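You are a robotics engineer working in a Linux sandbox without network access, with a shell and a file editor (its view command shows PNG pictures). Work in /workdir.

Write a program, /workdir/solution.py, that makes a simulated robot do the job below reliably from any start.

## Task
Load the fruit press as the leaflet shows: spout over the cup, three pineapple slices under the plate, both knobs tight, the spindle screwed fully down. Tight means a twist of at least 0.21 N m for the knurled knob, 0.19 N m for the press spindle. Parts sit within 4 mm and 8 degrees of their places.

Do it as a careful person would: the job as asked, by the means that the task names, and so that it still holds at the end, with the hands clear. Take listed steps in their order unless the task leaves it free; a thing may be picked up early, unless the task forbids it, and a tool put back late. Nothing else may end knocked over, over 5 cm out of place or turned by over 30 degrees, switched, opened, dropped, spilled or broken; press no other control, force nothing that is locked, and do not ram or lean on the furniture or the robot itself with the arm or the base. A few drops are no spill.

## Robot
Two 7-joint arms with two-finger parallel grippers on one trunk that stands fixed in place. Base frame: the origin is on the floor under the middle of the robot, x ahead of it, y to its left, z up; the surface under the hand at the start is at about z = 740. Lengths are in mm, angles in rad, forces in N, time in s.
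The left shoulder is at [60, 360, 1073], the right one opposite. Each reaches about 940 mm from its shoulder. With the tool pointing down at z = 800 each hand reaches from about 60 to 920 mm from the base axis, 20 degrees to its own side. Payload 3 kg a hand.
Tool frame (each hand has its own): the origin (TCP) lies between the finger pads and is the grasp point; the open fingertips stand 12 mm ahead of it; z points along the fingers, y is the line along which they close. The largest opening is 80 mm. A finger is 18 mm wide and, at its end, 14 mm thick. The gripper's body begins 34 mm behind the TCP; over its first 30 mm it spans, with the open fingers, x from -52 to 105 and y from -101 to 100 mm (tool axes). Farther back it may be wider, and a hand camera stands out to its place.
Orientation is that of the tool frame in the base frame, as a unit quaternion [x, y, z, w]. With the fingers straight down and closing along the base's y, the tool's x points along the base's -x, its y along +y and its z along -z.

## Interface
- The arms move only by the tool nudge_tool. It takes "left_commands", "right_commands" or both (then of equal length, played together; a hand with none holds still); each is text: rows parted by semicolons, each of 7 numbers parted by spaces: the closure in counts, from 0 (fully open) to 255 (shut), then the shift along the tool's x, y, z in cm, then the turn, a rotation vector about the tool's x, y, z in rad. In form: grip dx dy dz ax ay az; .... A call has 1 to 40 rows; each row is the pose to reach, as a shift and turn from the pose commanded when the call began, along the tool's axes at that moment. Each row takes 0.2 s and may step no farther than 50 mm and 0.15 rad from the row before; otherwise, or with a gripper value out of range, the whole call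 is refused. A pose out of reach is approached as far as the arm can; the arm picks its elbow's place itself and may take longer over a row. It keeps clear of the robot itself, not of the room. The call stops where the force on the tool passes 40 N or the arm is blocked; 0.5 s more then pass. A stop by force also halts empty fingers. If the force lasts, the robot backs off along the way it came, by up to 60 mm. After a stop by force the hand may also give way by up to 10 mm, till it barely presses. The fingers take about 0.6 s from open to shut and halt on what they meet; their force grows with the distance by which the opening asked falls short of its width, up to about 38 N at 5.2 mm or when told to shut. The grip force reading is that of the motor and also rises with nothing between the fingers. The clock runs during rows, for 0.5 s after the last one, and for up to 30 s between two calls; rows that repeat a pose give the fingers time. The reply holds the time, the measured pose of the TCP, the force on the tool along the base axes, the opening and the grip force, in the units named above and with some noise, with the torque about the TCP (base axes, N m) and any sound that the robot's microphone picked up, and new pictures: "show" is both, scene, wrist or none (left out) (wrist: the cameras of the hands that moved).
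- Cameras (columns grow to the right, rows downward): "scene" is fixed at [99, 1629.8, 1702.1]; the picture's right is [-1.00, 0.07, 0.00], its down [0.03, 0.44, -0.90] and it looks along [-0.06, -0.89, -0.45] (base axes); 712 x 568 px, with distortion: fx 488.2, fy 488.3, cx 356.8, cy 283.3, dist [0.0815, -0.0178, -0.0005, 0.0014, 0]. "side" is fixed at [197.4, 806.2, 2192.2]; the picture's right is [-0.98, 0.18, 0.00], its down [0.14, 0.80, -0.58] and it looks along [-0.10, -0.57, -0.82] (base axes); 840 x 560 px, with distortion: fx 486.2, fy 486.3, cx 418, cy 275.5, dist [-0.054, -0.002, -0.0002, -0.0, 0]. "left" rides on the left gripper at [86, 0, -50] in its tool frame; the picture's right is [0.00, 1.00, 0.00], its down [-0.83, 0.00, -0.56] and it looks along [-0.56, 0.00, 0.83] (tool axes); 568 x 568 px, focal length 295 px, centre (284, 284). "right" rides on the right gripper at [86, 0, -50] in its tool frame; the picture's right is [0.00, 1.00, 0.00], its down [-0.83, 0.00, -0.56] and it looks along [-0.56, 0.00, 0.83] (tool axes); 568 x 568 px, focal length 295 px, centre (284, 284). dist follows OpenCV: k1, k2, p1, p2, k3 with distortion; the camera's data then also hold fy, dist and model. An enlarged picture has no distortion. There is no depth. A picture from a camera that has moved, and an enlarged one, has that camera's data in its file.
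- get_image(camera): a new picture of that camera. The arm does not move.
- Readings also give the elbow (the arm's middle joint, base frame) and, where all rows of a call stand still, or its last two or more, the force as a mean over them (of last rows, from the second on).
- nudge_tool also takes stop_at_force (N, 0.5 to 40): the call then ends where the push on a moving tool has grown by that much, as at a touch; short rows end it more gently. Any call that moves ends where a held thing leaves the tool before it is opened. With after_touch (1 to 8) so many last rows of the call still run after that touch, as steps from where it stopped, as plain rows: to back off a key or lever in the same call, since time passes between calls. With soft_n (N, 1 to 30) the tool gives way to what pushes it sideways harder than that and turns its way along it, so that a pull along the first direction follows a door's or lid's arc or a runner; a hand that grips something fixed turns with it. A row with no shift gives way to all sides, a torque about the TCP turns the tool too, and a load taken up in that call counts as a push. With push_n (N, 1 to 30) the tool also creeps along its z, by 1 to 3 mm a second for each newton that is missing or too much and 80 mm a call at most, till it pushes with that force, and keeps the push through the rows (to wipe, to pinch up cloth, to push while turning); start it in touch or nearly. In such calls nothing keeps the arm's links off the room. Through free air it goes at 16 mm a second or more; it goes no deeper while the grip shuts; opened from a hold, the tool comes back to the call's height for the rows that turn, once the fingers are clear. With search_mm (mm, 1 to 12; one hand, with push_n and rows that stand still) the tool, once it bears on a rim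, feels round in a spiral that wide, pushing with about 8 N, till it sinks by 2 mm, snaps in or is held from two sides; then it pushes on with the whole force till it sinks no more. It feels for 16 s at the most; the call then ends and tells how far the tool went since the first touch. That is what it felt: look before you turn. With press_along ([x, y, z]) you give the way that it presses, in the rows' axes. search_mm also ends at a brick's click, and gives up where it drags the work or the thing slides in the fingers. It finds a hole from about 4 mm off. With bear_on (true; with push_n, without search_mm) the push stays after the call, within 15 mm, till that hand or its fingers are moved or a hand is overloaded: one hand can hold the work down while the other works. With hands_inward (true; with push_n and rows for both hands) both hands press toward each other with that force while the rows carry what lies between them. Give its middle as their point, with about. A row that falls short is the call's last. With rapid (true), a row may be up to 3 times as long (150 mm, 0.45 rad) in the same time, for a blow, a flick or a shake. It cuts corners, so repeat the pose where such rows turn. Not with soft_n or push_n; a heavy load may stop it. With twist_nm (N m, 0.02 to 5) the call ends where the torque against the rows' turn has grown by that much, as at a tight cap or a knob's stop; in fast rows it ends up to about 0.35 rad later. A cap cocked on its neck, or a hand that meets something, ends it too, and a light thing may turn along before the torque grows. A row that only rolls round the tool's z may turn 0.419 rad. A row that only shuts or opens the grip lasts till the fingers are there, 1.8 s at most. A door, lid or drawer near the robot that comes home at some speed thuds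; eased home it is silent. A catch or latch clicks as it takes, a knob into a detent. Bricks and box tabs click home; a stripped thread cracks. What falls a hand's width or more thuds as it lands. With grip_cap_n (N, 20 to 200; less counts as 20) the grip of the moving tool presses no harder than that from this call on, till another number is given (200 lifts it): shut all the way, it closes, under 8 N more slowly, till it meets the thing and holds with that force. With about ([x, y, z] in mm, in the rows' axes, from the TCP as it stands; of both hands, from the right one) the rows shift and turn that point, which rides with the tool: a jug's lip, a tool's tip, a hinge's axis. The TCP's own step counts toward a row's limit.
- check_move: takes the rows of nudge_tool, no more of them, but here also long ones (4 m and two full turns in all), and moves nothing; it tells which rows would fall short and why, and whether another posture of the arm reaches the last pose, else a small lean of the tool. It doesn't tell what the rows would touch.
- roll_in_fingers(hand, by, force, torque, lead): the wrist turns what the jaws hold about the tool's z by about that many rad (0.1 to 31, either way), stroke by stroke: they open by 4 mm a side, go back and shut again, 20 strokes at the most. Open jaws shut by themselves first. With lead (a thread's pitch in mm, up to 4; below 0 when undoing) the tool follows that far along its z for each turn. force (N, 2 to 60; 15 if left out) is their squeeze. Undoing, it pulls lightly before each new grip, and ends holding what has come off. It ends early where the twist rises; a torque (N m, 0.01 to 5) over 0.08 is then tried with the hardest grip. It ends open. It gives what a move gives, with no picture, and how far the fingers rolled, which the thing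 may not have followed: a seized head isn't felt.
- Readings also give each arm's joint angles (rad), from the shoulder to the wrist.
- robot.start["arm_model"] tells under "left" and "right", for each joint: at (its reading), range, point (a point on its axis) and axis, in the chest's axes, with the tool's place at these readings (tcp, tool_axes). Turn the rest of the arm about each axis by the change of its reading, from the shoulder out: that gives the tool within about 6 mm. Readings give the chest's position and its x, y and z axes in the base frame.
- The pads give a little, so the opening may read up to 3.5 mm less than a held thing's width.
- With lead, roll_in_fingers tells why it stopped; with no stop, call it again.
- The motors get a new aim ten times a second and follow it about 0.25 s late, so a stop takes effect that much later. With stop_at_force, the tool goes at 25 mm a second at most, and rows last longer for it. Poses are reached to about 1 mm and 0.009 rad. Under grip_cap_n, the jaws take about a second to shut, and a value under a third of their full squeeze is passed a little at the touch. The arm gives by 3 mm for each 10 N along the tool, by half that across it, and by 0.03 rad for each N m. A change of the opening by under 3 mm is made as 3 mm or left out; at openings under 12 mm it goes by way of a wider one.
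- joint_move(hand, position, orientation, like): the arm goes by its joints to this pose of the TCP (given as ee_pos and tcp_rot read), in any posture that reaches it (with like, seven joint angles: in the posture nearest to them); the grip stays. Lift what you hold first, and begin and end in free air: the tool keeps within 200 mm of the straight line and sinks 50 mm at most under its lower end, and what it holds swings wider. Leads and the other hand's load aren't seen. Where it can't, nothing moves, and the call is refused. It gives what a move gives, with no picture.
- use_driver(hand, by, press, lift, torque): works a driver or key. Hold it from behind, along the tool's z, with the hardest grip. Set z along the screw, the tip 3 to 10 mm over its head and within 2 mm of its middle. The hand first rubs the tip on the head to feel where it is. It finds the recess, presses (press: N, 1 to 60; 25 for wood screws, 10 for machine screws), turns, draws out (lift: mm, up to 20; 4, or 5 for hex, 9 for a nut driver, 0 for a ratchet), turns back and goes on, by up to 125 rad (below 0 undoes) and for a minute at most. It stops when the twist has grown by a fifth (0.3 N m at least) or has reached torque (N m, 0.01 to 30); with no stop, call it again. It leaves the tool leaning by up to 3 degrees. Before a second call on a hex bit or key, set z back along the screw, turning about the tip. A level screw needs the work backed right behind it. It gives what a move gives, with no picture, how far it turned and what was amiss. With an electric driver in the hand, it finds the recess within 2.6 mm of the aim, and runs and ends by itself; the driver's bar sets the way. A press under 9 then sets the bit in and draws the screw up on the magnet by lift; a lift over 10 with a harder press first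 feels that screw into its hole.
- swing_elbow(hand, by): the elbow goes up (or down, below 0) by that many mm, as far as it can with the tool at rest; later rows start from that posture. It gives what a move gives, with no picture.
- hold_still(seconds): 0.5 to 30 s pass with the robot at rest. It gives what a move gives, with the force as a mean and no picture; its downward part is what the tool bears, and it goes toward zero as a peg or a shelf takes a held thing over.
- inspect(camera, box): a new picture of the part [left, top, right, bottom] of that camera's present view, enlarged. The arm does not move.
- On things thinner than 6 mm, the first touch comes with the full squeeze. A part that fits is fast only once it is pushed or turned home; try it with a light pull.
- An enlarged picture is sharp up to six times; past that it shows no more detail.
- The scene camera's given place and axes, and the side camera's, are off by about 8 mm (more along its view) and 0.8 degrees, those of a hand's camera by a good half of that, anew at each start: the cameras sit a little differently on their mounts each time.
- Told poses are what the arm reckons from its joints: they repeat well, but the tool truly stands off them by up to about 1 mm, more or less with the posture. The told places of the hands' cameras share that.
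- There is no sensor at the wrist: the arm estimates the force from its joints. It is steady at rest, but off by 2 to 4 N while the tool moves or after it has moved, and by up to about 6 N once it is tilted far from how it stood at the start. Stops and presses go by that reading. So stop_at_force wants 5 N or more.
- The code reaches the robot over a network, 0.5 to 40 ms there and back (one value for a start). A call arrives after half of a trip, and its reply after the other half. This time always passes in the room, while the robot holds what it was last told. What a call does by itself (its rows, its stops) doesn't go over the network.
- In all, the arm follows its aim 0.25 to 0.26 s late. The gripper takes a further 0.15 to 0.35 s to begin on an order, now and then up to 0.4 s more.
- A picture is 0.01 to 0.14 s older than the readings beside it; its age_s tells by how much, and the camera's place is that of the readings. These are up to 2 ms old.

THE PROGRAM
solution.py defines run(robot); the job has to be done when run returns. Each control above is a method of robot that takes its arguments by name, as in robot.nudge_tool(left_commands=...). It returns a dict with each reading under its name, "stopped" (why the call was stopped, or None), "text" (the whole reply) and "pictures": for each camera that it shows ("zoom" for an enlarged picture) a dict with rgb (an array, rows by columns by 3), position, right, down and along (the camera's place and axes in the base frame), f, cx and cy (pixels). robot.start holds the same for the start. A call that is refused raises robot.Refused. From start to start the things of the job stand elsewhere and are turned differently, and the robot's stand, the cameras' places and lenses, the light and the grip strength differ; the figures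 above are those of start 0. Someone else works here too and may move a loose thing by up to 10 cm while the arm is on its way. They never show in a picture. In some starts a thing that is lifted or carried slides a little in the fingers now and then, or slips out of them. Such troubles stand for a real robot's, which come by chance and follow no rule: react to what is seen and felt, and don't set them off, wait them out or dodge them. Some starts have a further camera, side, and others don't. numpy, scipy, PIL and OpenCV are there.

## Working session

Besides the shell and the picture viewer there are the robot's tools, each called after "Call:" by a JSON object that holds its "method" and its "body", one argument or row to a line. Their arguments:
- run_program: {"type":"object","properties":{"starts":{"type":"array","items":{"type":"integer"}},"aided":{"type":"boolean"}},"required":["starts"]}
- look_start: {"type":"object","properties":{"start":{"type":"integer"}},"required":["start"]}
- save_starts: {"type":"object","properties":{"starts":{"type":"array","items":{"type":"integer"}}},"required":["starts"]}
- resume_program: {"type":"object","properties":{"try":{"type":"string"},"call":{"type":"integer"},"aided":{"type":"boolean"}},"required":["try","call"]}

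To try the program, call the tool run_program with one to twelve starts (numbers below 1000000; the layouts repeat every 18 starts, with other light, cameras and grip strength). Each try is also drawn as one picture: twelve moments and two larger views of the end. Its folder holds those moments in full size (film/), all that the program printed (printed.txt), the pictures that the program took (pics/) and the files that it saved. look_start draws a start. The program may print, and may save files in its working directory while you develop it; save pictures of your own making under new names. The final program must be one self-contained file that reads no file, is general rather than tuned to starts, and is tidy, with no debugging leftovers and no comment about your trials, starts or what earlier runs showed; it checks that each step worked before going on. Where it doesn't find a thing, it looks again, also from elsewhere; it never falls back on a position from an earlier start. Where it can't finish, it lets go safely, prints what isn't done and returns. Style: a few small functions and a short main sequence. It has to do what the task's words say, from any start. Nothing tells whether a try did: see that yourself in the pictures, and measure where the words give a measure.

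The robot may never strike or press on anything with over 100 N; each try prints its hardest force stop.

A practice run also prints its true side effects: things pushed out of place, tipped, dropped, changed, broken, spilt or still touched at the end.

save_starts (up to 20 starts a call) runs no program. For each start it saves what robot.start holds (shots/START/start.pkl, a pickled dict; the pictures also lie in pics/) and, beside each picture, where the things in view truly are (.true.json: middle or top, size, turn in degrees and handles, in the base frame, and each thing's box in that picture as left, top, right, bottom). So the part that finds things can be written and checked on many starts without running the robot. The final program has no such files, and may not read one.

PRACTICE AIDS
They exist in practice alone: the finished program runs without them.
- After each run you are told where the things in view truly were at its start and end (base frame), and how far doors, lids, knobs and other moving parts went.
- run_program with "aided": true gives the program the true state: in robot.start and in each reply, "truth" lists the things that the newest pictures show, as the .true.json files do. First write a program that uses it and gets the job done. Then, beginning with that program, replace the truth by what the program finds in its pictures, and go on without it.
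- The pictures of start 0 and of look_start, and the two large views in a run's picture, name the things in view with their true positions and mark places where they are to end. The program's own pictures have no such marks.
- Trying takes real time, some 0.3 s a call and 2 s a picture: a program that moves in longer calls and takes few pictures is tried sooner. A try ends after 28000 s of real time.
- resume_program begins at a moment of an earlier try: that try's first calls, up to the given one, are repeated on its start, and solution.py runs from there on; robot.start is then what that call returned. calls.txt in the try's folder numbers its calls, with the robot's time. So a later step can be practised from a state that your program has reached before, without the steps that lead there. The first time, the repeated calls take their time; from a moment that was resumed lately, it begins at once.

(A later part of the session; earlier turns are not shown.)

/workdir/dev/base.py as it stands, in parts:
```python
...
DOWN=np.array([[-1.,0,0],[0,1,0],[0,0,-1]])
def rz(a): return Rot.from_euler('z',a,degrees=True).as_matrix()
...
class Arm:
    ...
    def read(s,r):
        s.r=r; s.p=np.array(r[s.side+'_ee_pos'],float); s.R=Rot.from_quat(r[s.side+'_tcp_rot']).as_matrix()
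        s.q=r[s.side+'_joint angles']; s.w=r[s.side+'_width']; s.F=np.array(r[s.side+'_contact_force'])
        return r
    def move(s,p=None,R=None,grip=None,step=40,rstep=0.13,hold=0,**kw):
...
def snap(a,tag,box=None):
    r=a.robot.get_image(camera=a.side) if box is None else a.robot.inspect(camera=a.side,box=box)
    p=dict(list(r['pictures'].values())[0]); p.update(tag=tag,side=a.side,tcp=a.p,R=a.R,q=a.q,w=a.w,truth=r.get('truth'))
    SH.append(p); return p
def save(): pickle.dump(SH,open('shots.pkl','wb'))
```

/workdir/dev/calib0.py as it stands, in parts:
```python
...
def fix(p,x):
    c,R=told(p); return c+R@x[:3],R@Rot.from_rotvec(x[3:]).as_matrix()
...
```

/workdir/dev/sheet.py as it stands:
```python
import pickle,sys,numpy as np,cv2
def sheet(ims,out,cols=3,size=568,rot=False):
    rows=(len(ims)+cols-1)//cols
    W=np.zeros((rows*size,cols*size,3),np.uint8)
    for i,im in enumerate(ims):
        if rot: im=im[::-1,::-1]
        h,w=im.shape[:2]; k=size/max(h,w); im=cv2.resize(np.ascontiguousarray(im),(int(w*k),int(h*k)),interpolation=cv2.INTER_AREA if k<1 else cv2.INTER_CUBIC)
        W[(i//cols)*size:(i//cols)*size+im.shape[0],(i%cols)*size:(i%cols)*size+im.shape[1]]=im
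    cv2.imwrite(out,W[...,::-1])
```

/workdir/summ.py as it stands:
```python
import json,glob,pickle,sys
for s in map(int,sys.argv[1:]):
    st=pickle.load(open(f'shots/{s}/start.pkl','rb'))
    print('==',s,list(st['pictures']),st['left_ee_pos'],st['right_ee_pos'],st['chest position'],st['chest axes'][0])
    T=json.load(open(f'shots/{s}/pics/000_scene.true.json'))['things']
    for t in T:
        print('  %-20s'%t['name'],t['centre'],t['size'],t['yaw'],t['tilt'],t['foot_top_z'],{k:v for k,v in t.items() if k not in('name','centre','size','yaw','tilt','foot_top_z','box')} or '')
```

```bash
cd /workdir; cat > dev/meas.py <<'E'
import sys;sys.path.insert(0,'dev')
from calib0 import *
from sheet import sheet
S=pickle.load(open('runs/003_start0/shots.pkl','rb'))
X={'right':np.r_[2.73,2.54,0,np.radians([-.433,-.043,.234])],'left':np.r_[1.35,-3.35,3.0,np.radians([.323,-.596,.654])]}
class V:
    def __init__(s,p):
        s.c,s.R=fix(p,X[p['side']]); s.f=p['f']; s.o=np.array([p['cx'],p['cy']])-.5; s.rgb=p['rgb']; s.im=cv2.GaussianBlur(p['rgb'].astype(np.float32),(0,0),.8)
    def px(s,P):
        q=(P-s.c)@s.R; return q[...,:2]/q[...,2:]*s.f+s.o
    def ray(s,uv): 
        d=s.R@np.r_[(np.array(uv)-s.o)/s.f,1]; return d/np.linalg.norm(d)
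    def on(s,uv,z):
        d=s.ray(uv); return s.c+d*(z-s.c[2])/d[2]
def tri(obs):
    A=0;b=0
    for v,uv in obs:
        d=v.ray(uv); M=np.eye(3)-np.outer(d,d); A=A+M;b=b+M@v.c
    P=np.linalg.solve(A,b); return P.round(2),[np.linalg.norm(v.px(P)-uv).round(1) for v,uv in obs]
def circ(c,r,ax=(0,0,1),n=72):
    ax=np.array(ax,float);ax/=np.linalg.norm(ax); u=np.cross(ax,[0.1,1,0]);u/=np.linalg.norm(u);w=np.cross(ax,u)
    t=np.arange(n)*2*np.pi/n; return np.array(c)+r*(np.cos(t)[:,None]*u+np.sin(t)[:,None]*w)
def fit(model,x,vs,ranges=(8,5,3,2,2)):
    x=np.array(x,float)
    for rg in ranges:
        obs=[]
        for v in vs:
            U=[v.px(c) for c in model(x)]; T=np.vstack([np.roll(u,-1,0)-np.roll(u,1,0) for u in U]); U=np.vstack(U)
            N=T[:,::-1]*[1,-1]/np.linalg.norm(T,axis=1,keepdims=True)
            s=np.arange(-rg-.5,rg+.51,.25); Q=(U[:,None]+N[:,None]*s[None,:,None]).astype(np.float32)
            pr=cv2.remap(v.im,Q[...,0],Q[...,1],cv2.INTER_LINEAR,borderMode=cv2.BORDER_REPLICATE)
            g=np.linalg.norm(pr[:,4:]-pr[:,:-4],axis=2); k=g.argmax(1); w=np.minimum(g.max(1)/12,1)*(k>0)*(k<g.shape[1]-1)
            obs.append((v,U+N*s[2:-2][k][:,None],N,w))
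        f=lambda x:np.concatenate([((v.px(np.vstack(model(x)))-E)*N).sum(1)*w for v,E,N,w in obs])
        x=least_squares(f,x,loss='cauchy',f_scale=rg/4).x
    return x
def show(vs,curves,out,cols=3,size=568):
    ims=[]
    for v in vs:
        im=v.rgb.copy()
        for c in curves:
            for p in v.px(c): cv2.circle(im,tuple((p*16).round().astype(int)),12,(255,0,255),-1,cv2.LINE_AA,4)
        ims.append(im)
    sheet(ims,out,cols,size,rot=True)
def views(tag): return [V(s) for s in S if s['tag']==tag]
def flip(u,v,k=1): return (567-u*k,567-v*k)
E
cat > dev/m1.py <<'E'
from meas import *
vs=views('framez')
print('ped',tri([(vs[0],flip(292,180)),(vs[1],flip(853-568,202)),(vs[2],flip(1426-1136,211)),(vs[4],flip(830-568,794-568))]))
print('ring',tri([(vs[0],flip(296,368)),(vs[1],flip(859-568,406)),(vs[2],flip(1436-1136,409)),(vs[4],flip(1000-568,819-568))]))
print('stud',tri([(vs[4],flip(814-568,747-568)),(vs[5],flip(1615-1136,678-568))]))
print('shoulder',tri([(vs[4],flip(820-568,798-568)),(vs[5],flip(1592-1136,736-568)),(vs[1],flip(666-568,40))]))
for nm,o in [('lugFL',[(0,231,292),(1,795-568,272),(2,1364-1136,248)]),('lugBR',[(0,381,85),(1,927-568,122),(2,1493-1136,153)])]: print(nm,tri([(vs[i],flip(u,v)) for i,u,v in o]))
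ped=fit(lambda x:[circ(x[:3],x[3])],[672,-6,796,57],vs);print(ped)
ring=fit(lambda x:[circ(x[:3],x[3]),circ(x[:3],x[4])],[674,-96,757,29.5,26],vs,(5,3,2,2));print(ring)
show(vs,[circ(ped[:3],ped[3]),circ(ring[:3],ring[3]),circ(ring[:3],ring[4])],'pics/a.png')
E
cd dev; ln -sfn ../runs runs; ln -sfn ../pics pics; ln -sfn ../shots shots; python3 m1.py
```

```text
ped (array([672.69,  -6.31, 788.16]), [np.float64(1.5), np.float64(2.2), np.float64(3.4), np.float64(3.1)])
ring (array([675.46, -98.98, 754.08]), [np.float64(0.9), np.float64(0.4), np.float64(0.7), np.float64(1.6)])
stud (array([604.69,  -8.11, 917.21]), [np.float64(0.6), np.float64(0.5)])
shoulder (array([604.84,  -7.91, 891.12]), [np.float64(1.8), np.float64(1.6), np.float64(0.7)])
lugFL (array([646.9 , -54.12, 801.28]), [np.float64(1.4), np.float64(0.5), np.float64(1.8)])
lugBR (array([710.87,  32.76, 803.15]), [np.float64(0.8), np.float64(1.5), np.float64(0.8)])
[672.94835217  -6.37344166 795.68543388  57.9364107 ]
[674.05901605 -96.78826666 757.76199788  27.91766837  27.70375368]
```

Call:
{"method": "save_starts", "body": {
  "starts": [18,19,20,21,22,23,24,25,26,27,28,29,30,31,32,33,34,35]
}}

```text
shots/18: start.pkl, pics/000_scene.true.json, pics/000_right.true.json, pics/000_left.true.json, pics/000_side.true.json
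shots/19: start.pkl, pics/000_scene.true.json, pics/000_right.true.json, pics/000_left.true.json, pics/000_side.true.json
shots/20: start.pkl, pics/000_scene.true.json, pics/000_right.true.json, pics/000_left.true.json, pics/000_side.true.json
shots/21: start.pkl, pics/000_scene.true.json, pics/000_right.true.json, pics/000_left.true.json, pics/000_side.true.json
shots/22: start.pkl, pics/000_scene.true.json, pics/000_right.true.json, pics/000_left.true.json, pics/000_side.true.json
shots/23: start.pkl, pics/000_scene.true.json, pics/000_right.true.json, pics/000_left.true.json, pics/000_side.true.json
shots/24: start.pkl, pics/000_scene.true.json, pics/000_right.true.json, pics/000_left.true.json, pics/000_side.true.json
shots/25: start.pkl, pics/000_scene.true.json, pics/000_right.true.json, pics/000_left.true.json, pics/000_side.true.json
shots/26: start.pkl, pics/000_scene.true.json, pics/000_right.true.json, pics/000_left.true.json, pics/000_side.true.json
shots/27: start.pkl, pics/000_scene.true.json, pics/000_right.true.json, pics/000_left.true.json, pics/000_side.true.json
shots/28: start.pkl, pics/000_scene.true.json, pics/000_right.true.json, pics/000_left.true.json, pics/000_side.true.json
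shots/29: start.pkl, pics/000_scene.true.json, pics/000_right.true.json, pics/000_left.true.json, pics/000_side.true.json
shots/30: start.pkl, pics/000_scene.true.json, pics/000_right.true.json, pics/000_left.true.json, pics/000_side.true.json
shots/31: start.pkl, pics/000_scene.true.json, pics/000_right.true.json, pics/000_left.true.json, pics/000_side.true.json
shots/32: start.pkl, pics/000_scene.true.json, pics/000_right.true.json, pics/000_left.true.json, pics/000_side.true.json
shots/33: start.pkl, pics/000_scene.true.json, pics/000_right.true.json, pics/000_left.true.json, pics/000_side.true.json
shots/34: start.pkl, pics/000_scene.true.json, pics/000_right.true.json, pics/000_left.true.json, pics/000_side.true.json
shots/35: start.pkl, pics/000_scene.true.json, pics/000_right.true.json, pics/000_left.true.json, pics/000_side.true.json
```

```bash
cd /workdir; python3 - <<'E'
import json,numpy as np
for s in range(18):
    a=json.load(open(f'shots/{s}/pics/000_scene.true.json'))['things'];b=json.load(open(f'shots/{s+18}/pics/000_scene.true.json'))['things']
    key=lambda T:[t for t in T if 'leaflet' not in t['name']]
    a=key(a);b=key(b)
    a.sort(key=lambda t:t['name']);b.sort(key=lambda t:t['name'])
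    d=np.array([np.subtract(y['centre'],x['centre']) for x,y in zip(a,b)])
    print(s,d.min(0),d.max(0),[ (x['tilt'],y['tilt']) for x,y in zip(a,b) if x['tilt'] or y['tilt']])
E
python3 summ.py 18 | head -20; cd dev; cat > m2.py <<'E'
from meas import *
def big(i,box,k=3):
    im=S[i]['rgb'][::-1,::-1][box[1]:box[3],box[0]:box[2]]
    return im
sheet([S[i]['rgb'] for i in (21,22,23,24,25,26,27,28,31)],'pics/a.png',rot=True)
sheet([S[i]['rgb'] for i in (33,34,37,46,47,50,52,53,54)],'pics/b.png',rot=True)
E
python3 m2.py
```

```text
0 [0. 0. 0.] [0. 0. 0.] [(53, 53), (11, 11), (69, 69)]
1 [0. 0. 0.] [0. 0. 0.] [(67, 67)]
2 [0. 0. 0.] [0. 0. 0.] [(90, 90), (80, 80)]
3 [0. 0. 0.] [0. 0. 0.] [(72, 72)]
4 [ 0. -1.  0.] [0. 0. 0.] [(90, 90), (10, 10), (72, 72)]
5 [0. 0. 0.] [0. 0. 0.] [(55, 55), (10, 10), (72, 72)]
6 [ 0. -1.  0.] [1. 0. 0.] [(12, 12), (65, 65)]
7 [0. 0. 0.] [1. 0. 0.] [(65, 65)]
8 [0. 0. 0.] [1. 0. 0.] [(13, 13), (11, 11), (68, 68)]
9 [0. 0. 0.] [0. 0. 0.] [(72, 72)]
10 [0. 0. 0.] [0. 0. 0.] [(72, 72)]
11 [ 0. -1.  0.] [0. 0. 0.] [(80, 80)]
12 [-1.  0.  0.] [0. 1. 0.] [(12, 12), (72, 72)]
13 [0. 0. 0.] [0. 0. 0.] [(90, 90), (80, 80)]
14 [0. 0. 0.] [0. 0. 0.] [(180, 180), (70, 70)]
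15 [-1.  0.  0.] [0. 1. 0.] [(10, 10), (72, 72)]
16 [-1.  0.  0.] [0. 1. 0.] [(12, 12), (72, 72)]
17 [0. 0. 0.] [0. 0. 0.] [(10, 10), (65, 65)]
== 18 ['scene', 'right', 'left', 'side'] [477.6, 204.7, 1024.4] [482.7, -177.0, 1062.6] [-0.2, -0.0, 1073.0] [1.0, 0.0004, 0.0]
  fruit press frame    [673.0, -36.0, 829.0] [190.0, 210.0, 178.0] 1.0 0 [740.0, 918.0] 
  juice cup            [725.0, 305.0, 764.0] [52.0, 52.0, 40.0] -90.0 0 [744.0, 784.0] 
  spouted juice pan    [747.0, 157.0, 755.0] [100.0, 129.0, 22.0] -90.0 0 [744.0, 766.0] 
  perforated sleeve    [785.0, 265.0, 779.0] [70.0, 70.0, 70.0] -90.0 0 [744.0, 814.0] 
  pineapple slice      [638.0, 301.0, 752.0] [58.0, 58.0, 17.0] -90.0 0 [744.0, 761.0] 
  pineapple slice      [502.0, 183.0, 748.0] [58.0, 58.0, 17.0] -27.0 0 [740.0, 757.0] 
  pineapple slice      [629.0, 161.0, 752.0] [58.0, 58.0, 17.0] -163.0 0 [744.0, 761.0] 
  press plate          [555.0, -463.0, 757.0] [62.0, 62.0, 23.0] 93.0 11 [739.0, 775.0] 
  press crossbar       [703.0, -350.0, 770.0] [168.0, 28.0, 20.0] -97.0 0 [760.0, 780.0] 
  knurled knob         [815.0, -441.0, 754.0] [30.0, 30.0, 18.0] -20.0 53 [734.0, 773.0] 
  knurled knob         [597.0, -399.0, 759.0] [30.0, 30.0, 18.0] 88.0 0 [750.0, 768.0] 
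  press spindle        [631.0, -241.0, 765.0] [54.0, 54.0, 90.0] 100.0 69 [724.0, 807.0] 
  red press tray       [710.0, 215.0, 745.0] [260.0, 240.0, 10.0] -90.0 0 [740.0, 750.0] 
  press parts board    [703.0, -350.0, 765.0] [240.0, 220.0, 50.0] -97.0 0 [740.0, 790.0] 
```

View /workdir/pics/a.png

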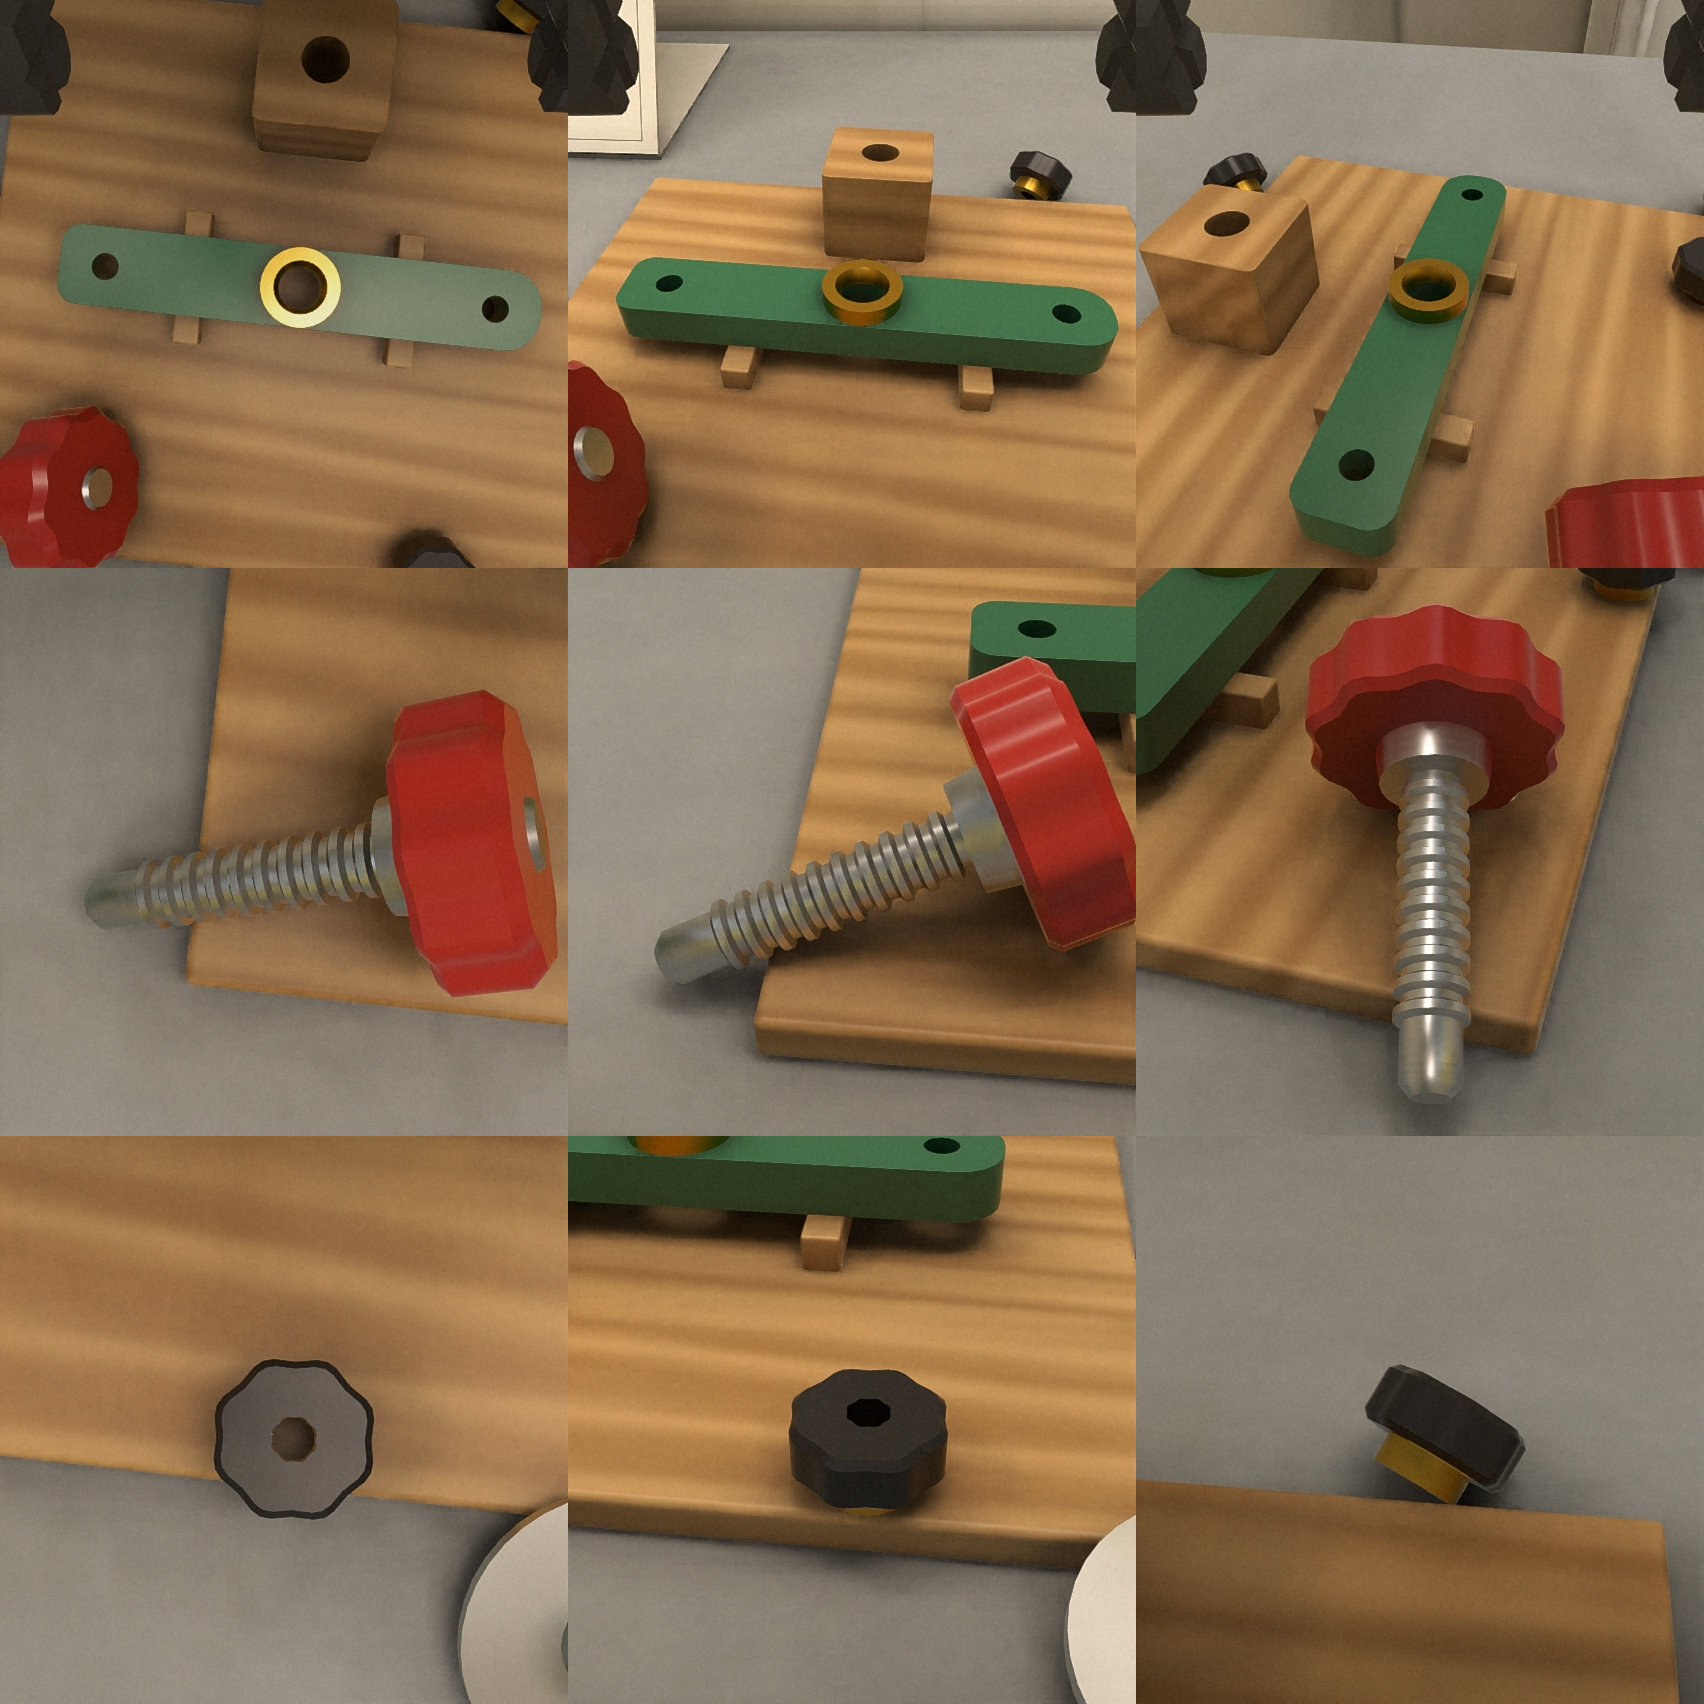

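View /workdir/pics/b.png

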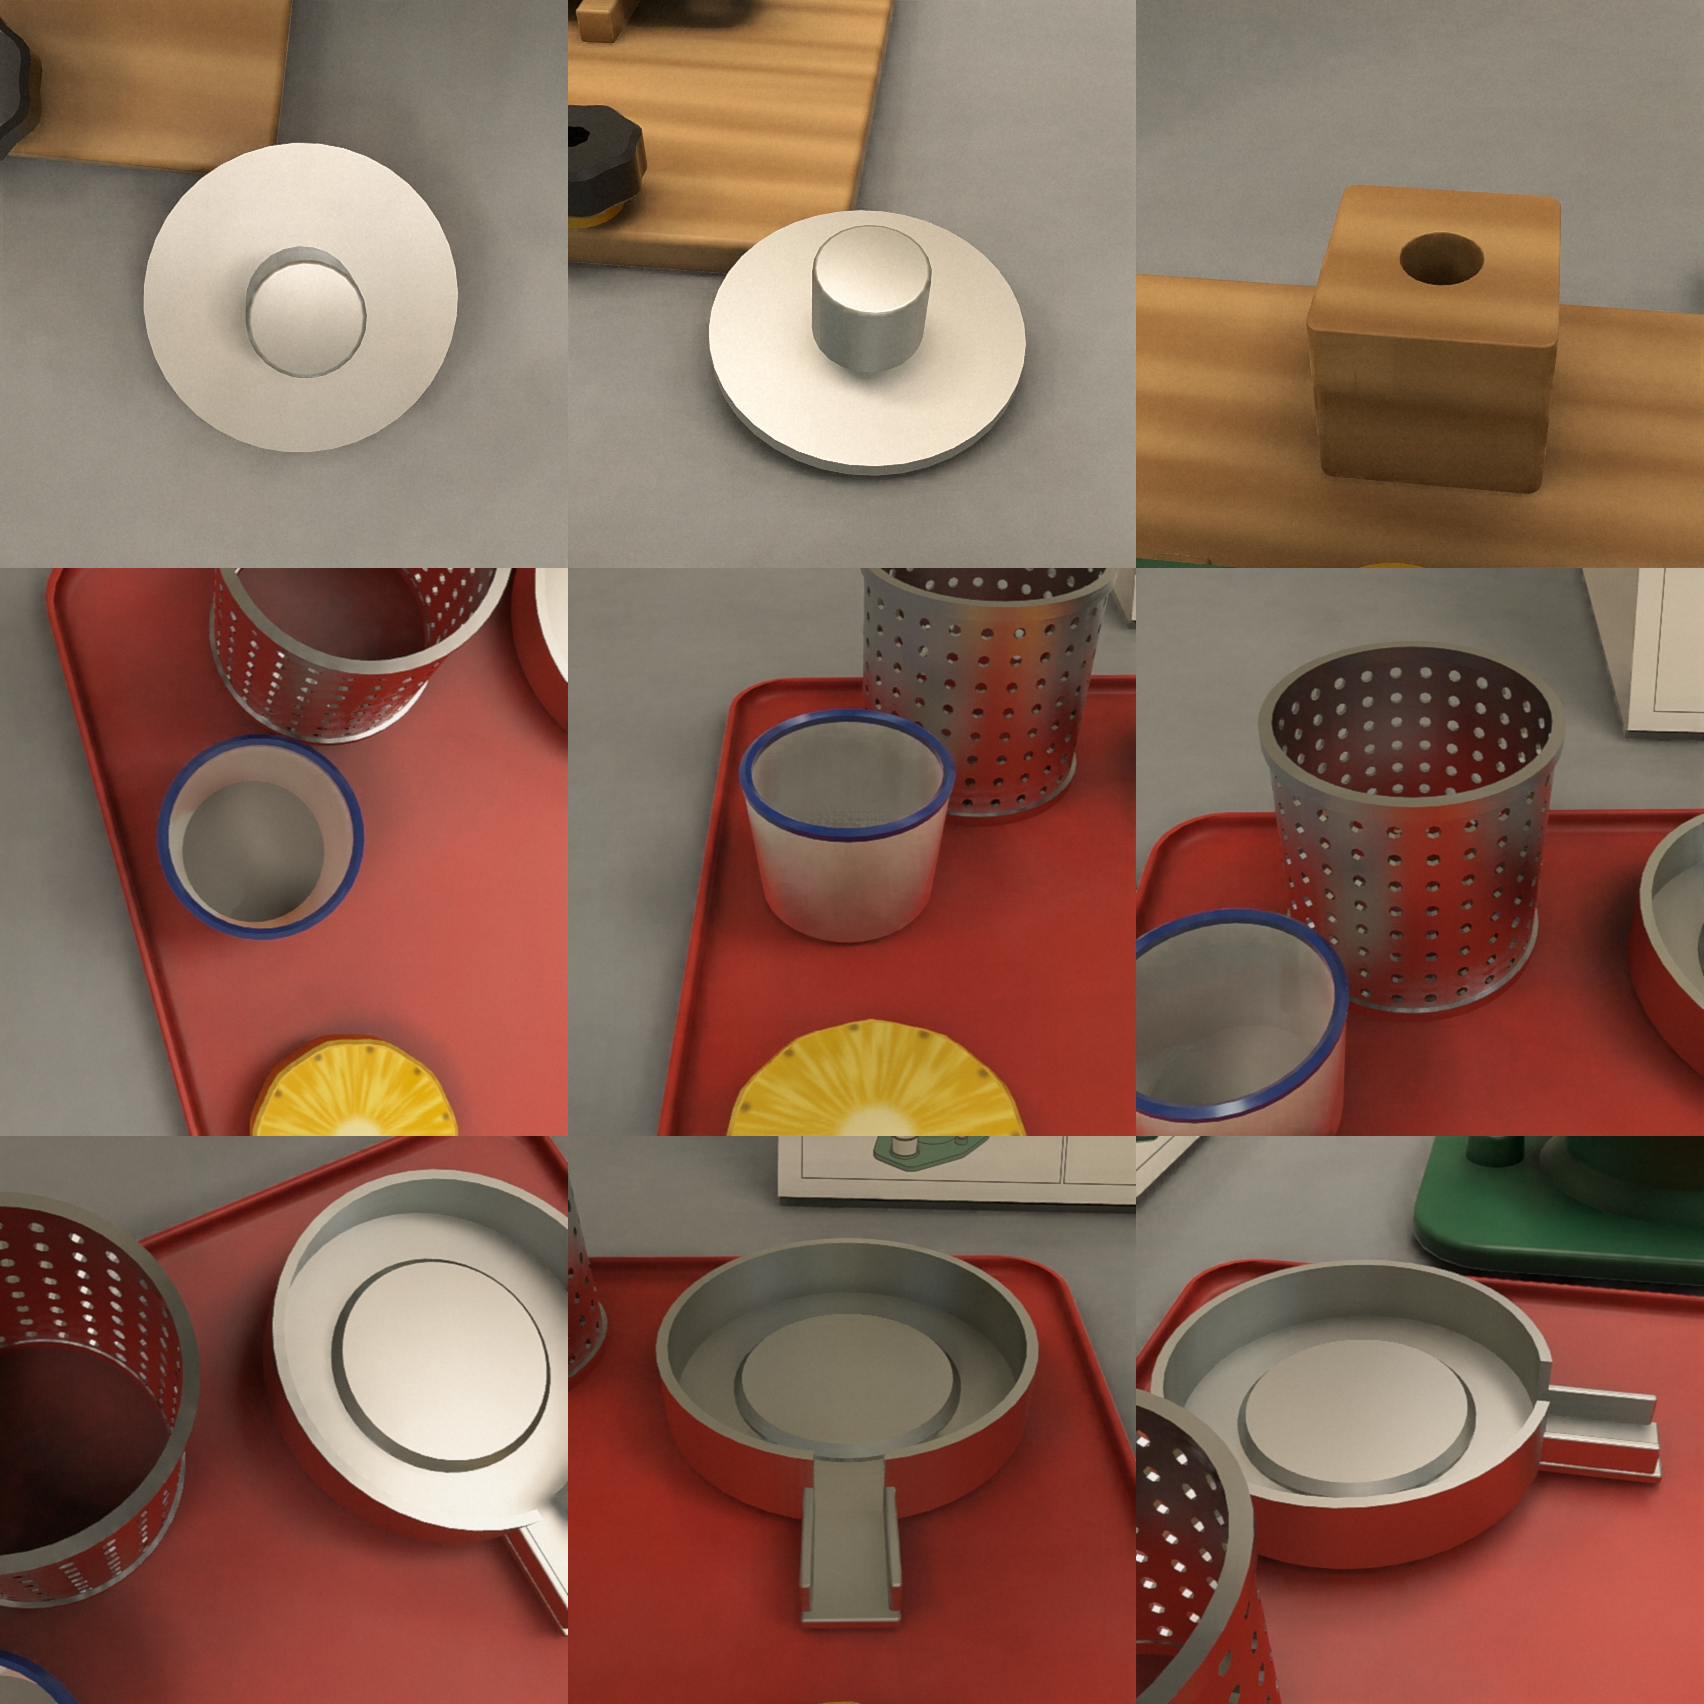

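```bash
cd /workdir/dev; cat > m3.py <<'E'
from meas import *
np.set_printoptions(precision=2,suppress=True)
def P(i,u,v): return (V(S[i]),flip(u%568,v%568))
T=lambda *a: tri([P(*x) for x in a])
print('bar holeL',T((21,105,266),(22,669,283),(23,1356,464)))
print('bar holeR',T((21,495,309),(22,1067,313),(23,1472,195)))
print('bar nut',T((21,300,287),(22,862,284),(23,1429,283)))
print('block hole',T((21,326,60),(22,880,152),(23,1227,223),(37,1442,259)))
vs=views('bar')
for nm,x in [('holeL',[*T((21,105,266),(22,669,283),(23,1356,464))[0],4.6]),('holeR',[*T((21,495,309),(22,1067,313),(23,1472,195))[0],4.6])]:
    print(nm,fit(lambda x:[circ(x[:3],x[3])],x,vs,(3,2,2)))
print('nut',fit(lambda x:[circ(x[:3],x[3]),circ(x[:3],x[4])],[*T((21,300,287),(22,862,284),(23,1429,283))[0],13,8.5],vs,(3,2,2)))
print('block',fit(lambda x:[circ(x[:3],x[3])],[*T((21,326,60),(22,880,152),(23,1227,223),(37,1442,259))[0],7.5],vs+views('block'),(3,2,2)))
v=V(S[21])
for p in [(58,262),(541,312),(300,243),(297,325),(200,236),(195,313)]: print(p,v.on(flip(*p),774))
print('sp tip',T((24,88,903),(25,668,958),(26,1430,1097)))
print('sp cap',T((24,535,835),(21,97,488),(22,594,452)))
print('sp collar',T((24,375,858),(25,965,838),(26,1434,776)))
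print('knob top',T((27,294,1439),(28,868,1412)))
print('knob hole',fit(lambda x:[circ(x[:3],x[3])],[*T((27,294,1439),(28,868,1412))[0],4.2],views('knob'),(3,2,2)))
v=V(S[27]); 
for p in [(294,1439),(372,1412),(373,1440),(320,1362),(316,1439)]: print(p,v.on(flip(p[0],p[1]%568),768))
print('plate',T((33,301,297),(34,867,338)),T((33,307,319),(34,872,269)))
print('cup',fit(lambda x:[circ(x[:3],x[3]),circ(x[:3],x[4])],[725,305,784,26,23],views('cup'),(5,3,2,2)))
print('sleeve',fit(lambda x:[circ(x[:3],x[3]),circ(x[:3],x[4])],[785,265,814,35,32],views('sleeve'),(5,3,2,2)))
print('pan',fit(lambda x:[circ(x[:3],x[3]),circ(x[:3],x[4])],[761.5,157,766,50,47],views('pan'),(5,3,2,2)))
print('panboss',fit(lambda x:[circ(x[:3],x[3])],[761.5,157,752,29],views('pan'),(5,3,2,2)))
print('spout',T((53,803,1620),(54,1661,1476)),T((53,900,1620),(54,1655,1424)),T((53,805,1586),(54,1655,1445)))
print('slice',fit(lambda x:[circ(x[:3],x[3])],[502,183,757,28],views('slice'),(5,3,2,2)))
vs=views('framez')
print('ring',fit(lambda x:[circ(x[:3],x[3]),circ(x[:3],x[4])],[675.4,-99,754,30,26.5],vs,(2,2,2)))
v=vs[0]
for p in [(292,180),(236,369),(243,369),(349,369),(355,369),(296,368)]: print(p,v.on(flip(*p),756))
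for p in [(104,100),(107,235),(201,432),(235,449),(360,447),(397,423),(478,228),(473,90),(420,36),(160,41)]: print(p,v.on(flip(*p),750))
for p in [(209,97),(190,85),(371,92),(390,78),(235,282),(226,303),(353,280),(365,299)]: print('lug',p,v.on(flip(*p),802)-[672.9,-6.4,0])
print('stud',fit(lambda x:[circ(x[:3],x[3])],[604.7,-8.1,917.5,3.3],vs[4:]+views('frame'),(2,2,2)))
print('shoulder',fit(lambda x:[circ(x[:3],x[3])],[604.7,-8.1,891,7],vs,(2,2,2)))
print('shoulder2',fit(lambda x:[circ(x[:3],x[3])],[740.7,-4.6,891,7],vs+views('frame'),(3,2,2)))
E
python3 m3.py | sed 's/np.float64//g'
```

```text
bar holeL (array([ 711.56, -283.34,  773.42]), [(1.0), (0.9), (0.4)])
bar holeR (array([ 695.81, -418.89,  772.98]), [(0.5), (1.6), (0.9)])
bar nut (array([ 703.56, -351.  ,  779.42]), [(0.8), (1.1), (0.8)])
block hole (array([ 777.19, -359.69,  789.15]), [(0.6), (0.6), (0.4), (0.7)])
holeL [ 711.41 -283.17  773.55    4.64]
holeR [ 695.85 -418.71  773.17    4.62]
nut [ 703.67 -350.84  779.44   13.58    9.07]
block [ 777.18 -359.45  789.32    7.82]
(58, 262) [ 713.07 -266.82  774.  ]
(541, 312) [ 694.66 -434.23  774.  ]
(300, 243) [ 719.15 -351.02  774.  ]
(297, 325) [ 690.69 -349.78  774.  ]
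(200, 236) [ 721.82 -316.24  774.  ]
(195, 313) [ 695.06 -314.47  774.  ]
sp tip (array([ 625.07, -200.73,  749.3 ]), [(4.6), (5.7), (1.4)])
sp cap (array([ 637.56, -283.67,  781.59]), [(1.0), (1.5), (1.7)])
sp collar (array([ 633.49, -258.11,  773.25]), [(8.9), (7.7), (5.2)])
knob top (array([ 597.24, -398.96,  767.76]), [(0.2), (0.2)])
knob hole [ 597.26 -398.88  767.64    4.1 ]
(294, 1439) [ 597.24 -398.99  768.  ]
(372, 1412) [ 602.09 -413.2   768.  ]
(373, 1440) [ 596.99 -413.35  768.  ]
(320, 1362) [ 611.23 -403.78  768.  ]
(316, 1439) [ 597.22 -402.99  768.  ]
plate (array([ 557.23, -463.01,  745.5 ]), [(0.7), (0.7)]) (array([ 553.24, -463.78,  766.71]), [(0.9), (0.9)])
cup [725.56 306.01 784.28  26.2   23.36]
sleeve [785.06 266.21 814.43  35.26  32.08]
pan [762.67 158.24 766.16  49.83  46.86]
panboss [762.85 158.28 752.03  28.92]
spout (array([685.  , 168.41, 746.9 ]), [(1.9), (1.6)]) (array([685.25, 148.07, 746.1 ]), [(1.9), (1.5)]) (array([687.63, 167.46, 755.52]), [(0.6), (0.5)])
slice [503.14 183.83 754.96  28.5 ]
ring [675.16 -98.48 757.33  29.45  26.32]
(292, 180) [673.75  -4.79 756.  ]
(236, 369) [645.91 -98.59 756.  ]
(243, 369) [649.38 -98.59 756.  ]
(349, 369) [701.95 -98.59 756.  ]
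(355, 369) [704.92 -98.59 756.  ]
(296, 368) [675.67 -98.1  756.  ]
(104, 100) [577.98  36.38 750.  ]
(107, 235) [579.81 -32.41 750.  ]
(201, 432) [ 627.76 -131.9   750.  ]
(235, 449) [ 644.95 -140.43  750.  ]
(360, 447) [ 708.07 -139.41  750.  ]
(397, 423) [ 726.78 -127.37  750.  ]
(478, 228) [768.25 -28.94 750.  ]
(473, 90) [766.11  41.35 750.  ]
(420, 36) [739.23  69.03 750.  ]
(160, 41) [606.46  66.58 750.  ]
lug (209, 97) [-34.71  34.38 802.  ]
lug (190, 85) [-42.73  39.46 802.  ]
lug (371, 92) [ 33.59  36.44 802.  ]
lug (390, 78) [ 41.61  42.36 802.  ]
lug (235, 282) [-23.68 -43.46 802.  ]
lug (226, 303) [-27.45 -52.24 802.  ]
lug (353, 280) [ 25.81 -42.64 802.  ]
lug (365, 299) [ 30.82 -50.59 802.  ]
stud [605.06  -8.14 917.41   2.98]
shoulder [605.    -8.14 891.62   7.05]
shoulder2 [740.92  -4.9  891.68   6.96]
```

```bash
cd /workdir/dev; cat > m4.py <<'E'
from meas import *
ims=[]
for i,ax in ((58,0),(60,1),(61,0)):
    v=V(S[i]); p,R=S[i]['other']
    g=np.arange(-130,130,.4); A,Z=np.meshgrid(g,40-np.arange(0,260,.4)[::-1])
    Q=np.zeros(A.shape+(3,));Q[...,ax]=A;Q[...,2]=Z
    uv=v.px(p+Q@R.T).astype(np.float32); im=cv2.remap(v.rgb,uv[...,0],uv[...,1],cv2.INTER_CUBIC)
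    for t in range(-120,130,20):
        u=int((t+130)/.4); cv2.line(im,(u,0),(u,8),(255,0,0)); cv2.putText(im,str(t),(u-12,20),0,.35,(255,0,0))
    for t in range(-200,40,20):
        u=int((t+220)/.4); cv2.line(im,(0,u),(650,u),(255,0,0)); cv2.putText(im,str(t),(2,u-2),0,.35,(255,0,0))
    ims.append(im)
sheet(ims,'pics/a.png',size=650)
E
python3 m4.py
```

```text
(no output)
```

View /workdir/pics/a.png

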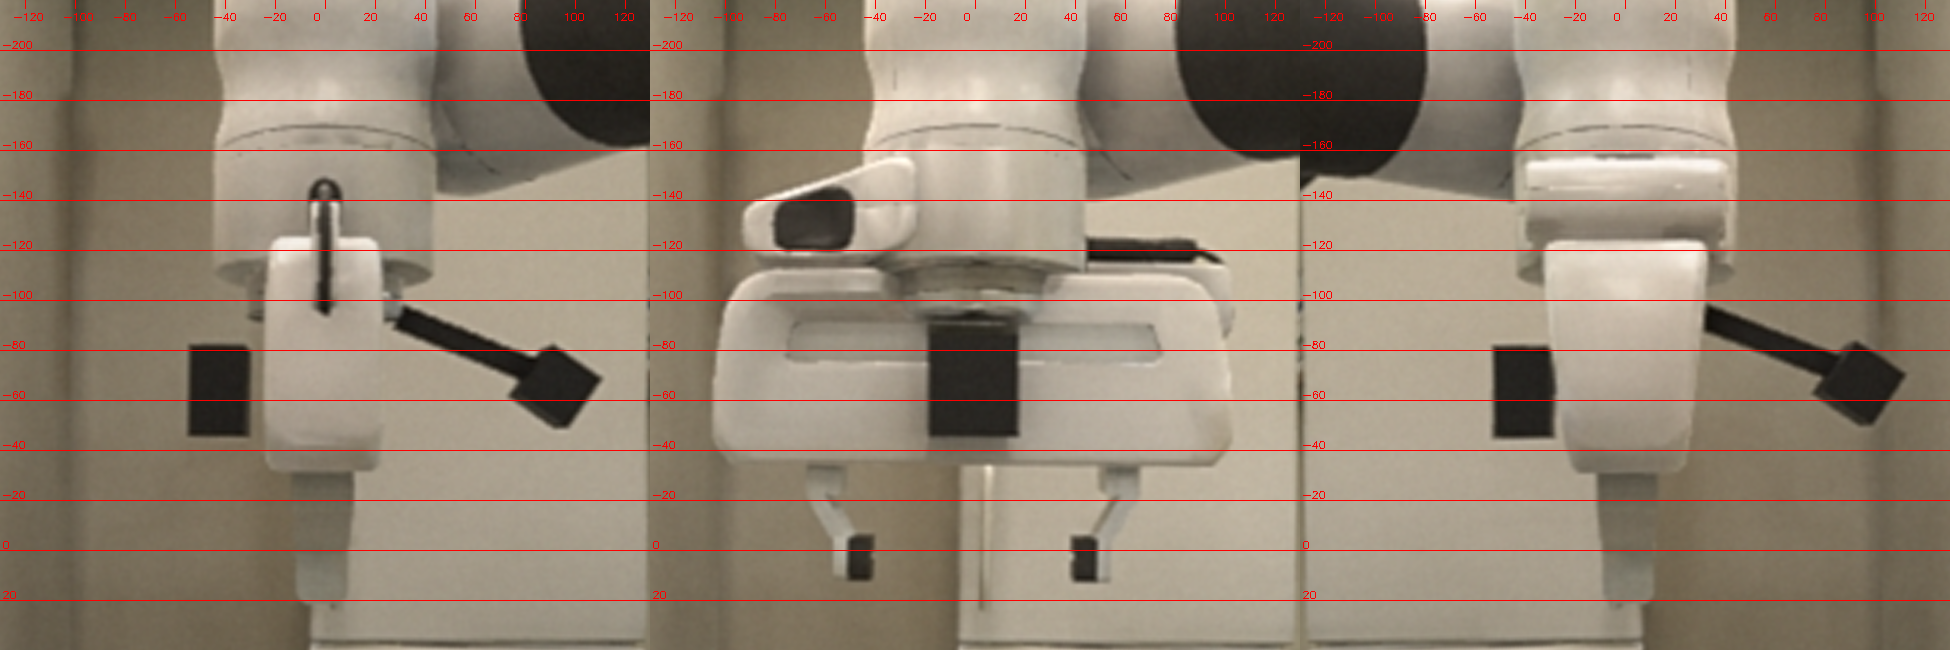

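```bash
cd /workdir
cat dev/base.py > solution.py; cat >> solution.py <<'E'
import builtins
def fine(a,p,R,n=3):
    for i in range(n):
        a.move(p,R,hold=1)
        print('   err',(a.p-p).round(2),np.degrees(Rot.from_matrix(a.R@R.T).as_rotvec()).round(2))
def grip(a,w,**kw):
    a.grip=int(round(255*(1-w/80))); r=a.read(a.robot.nudge_tool(**{a.side+'_commands':'%d 0 0 0 0 0 0'%a.grip},**kw))
    print('grip',w,'->',a.w,r[a.side+'_finger_force'],a.F,r['stopped']); return r
def tr(a,*names):
    r=a.robot.get_image(camera=a.side)
    for t in r['truth']['things'] if isinstance(r['truth'],dict) else r['truth']:
        if any(n in t['name'] for n in names): print('   TRUE',t['name'],t['centre'],t['yaw'],t['tilt'],t['foot_top_z'])
def run(robot):
    L=Arm(robot,'left'); A=Arm(robot,'right')
    print(robot.check_move(left_commands='0 -50 0 0 0 0 0'))
    print(robot.check_move(left_commands='0 -10 0 0 0 0 1.5;0 -10 0 0 0 0 3')['text'])
    print(robot.check_move(left_commands='0 -10 0 0 0 0 -1.5;0 -10 0 0 0 0 -3')['text'])
    A.move([500,-400,1050])
    O=np.array([672.5,-6,740]); ex=rz(1)@[1,0,0]; ey=rz(1)@[0,1,0]; Z=np.array([0,0,1.])
    def pick(p,yaw,w0,w1,**kw):
        R=rz(yaw)@DOWN; p=np.array(p,float)
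        L.move([*p[:2],1000],R); grip(L,w0); fine(L,p+40*Z,R); L.move(p,R,stop_at_force=8); grip(L,w1,**kw); L.move([*p[:2],1000],R,hold=3); snap(L,'held')
    def place(p,yaw,w,name,over=3):
        R=rz(yaw)@DOWN
        L.move([*p[:2],1000],R); fine(L,p+20*Z,R,2); snap(L,'over'); r=L.move(p-over*Z,R,stop_at_force=6,step=5); print('  dz',L.p[2]-p[2]); r=grip(L,w); print(r['text'][-300:]); L.move([*p[:2],1000],R); tr(L,name)
    pick([725,305,780],-34,66,47); place(O-92*ey+48*Z,-89,62,'cup')
    pick([762-64,157,758],0,40,0); tr(L,'pan'); place(O-64*ey+70*Z,91,32,'pan')
    pick([785,265,808],0,80,64); place(O+123*Z,-20,80,'sleeve')
    pick([502,183,757],0,72,55); place(O+143*Z,-20,64,'slice',0)
    pick([629,161,761],0,72,53); place(O+143*Z,-20,64,'slice',0)
    pick([638,301,761],0,72,56); place(O+143*Z,-20,64,'slice',0)
    save()
E
```

```text
(no output)
```

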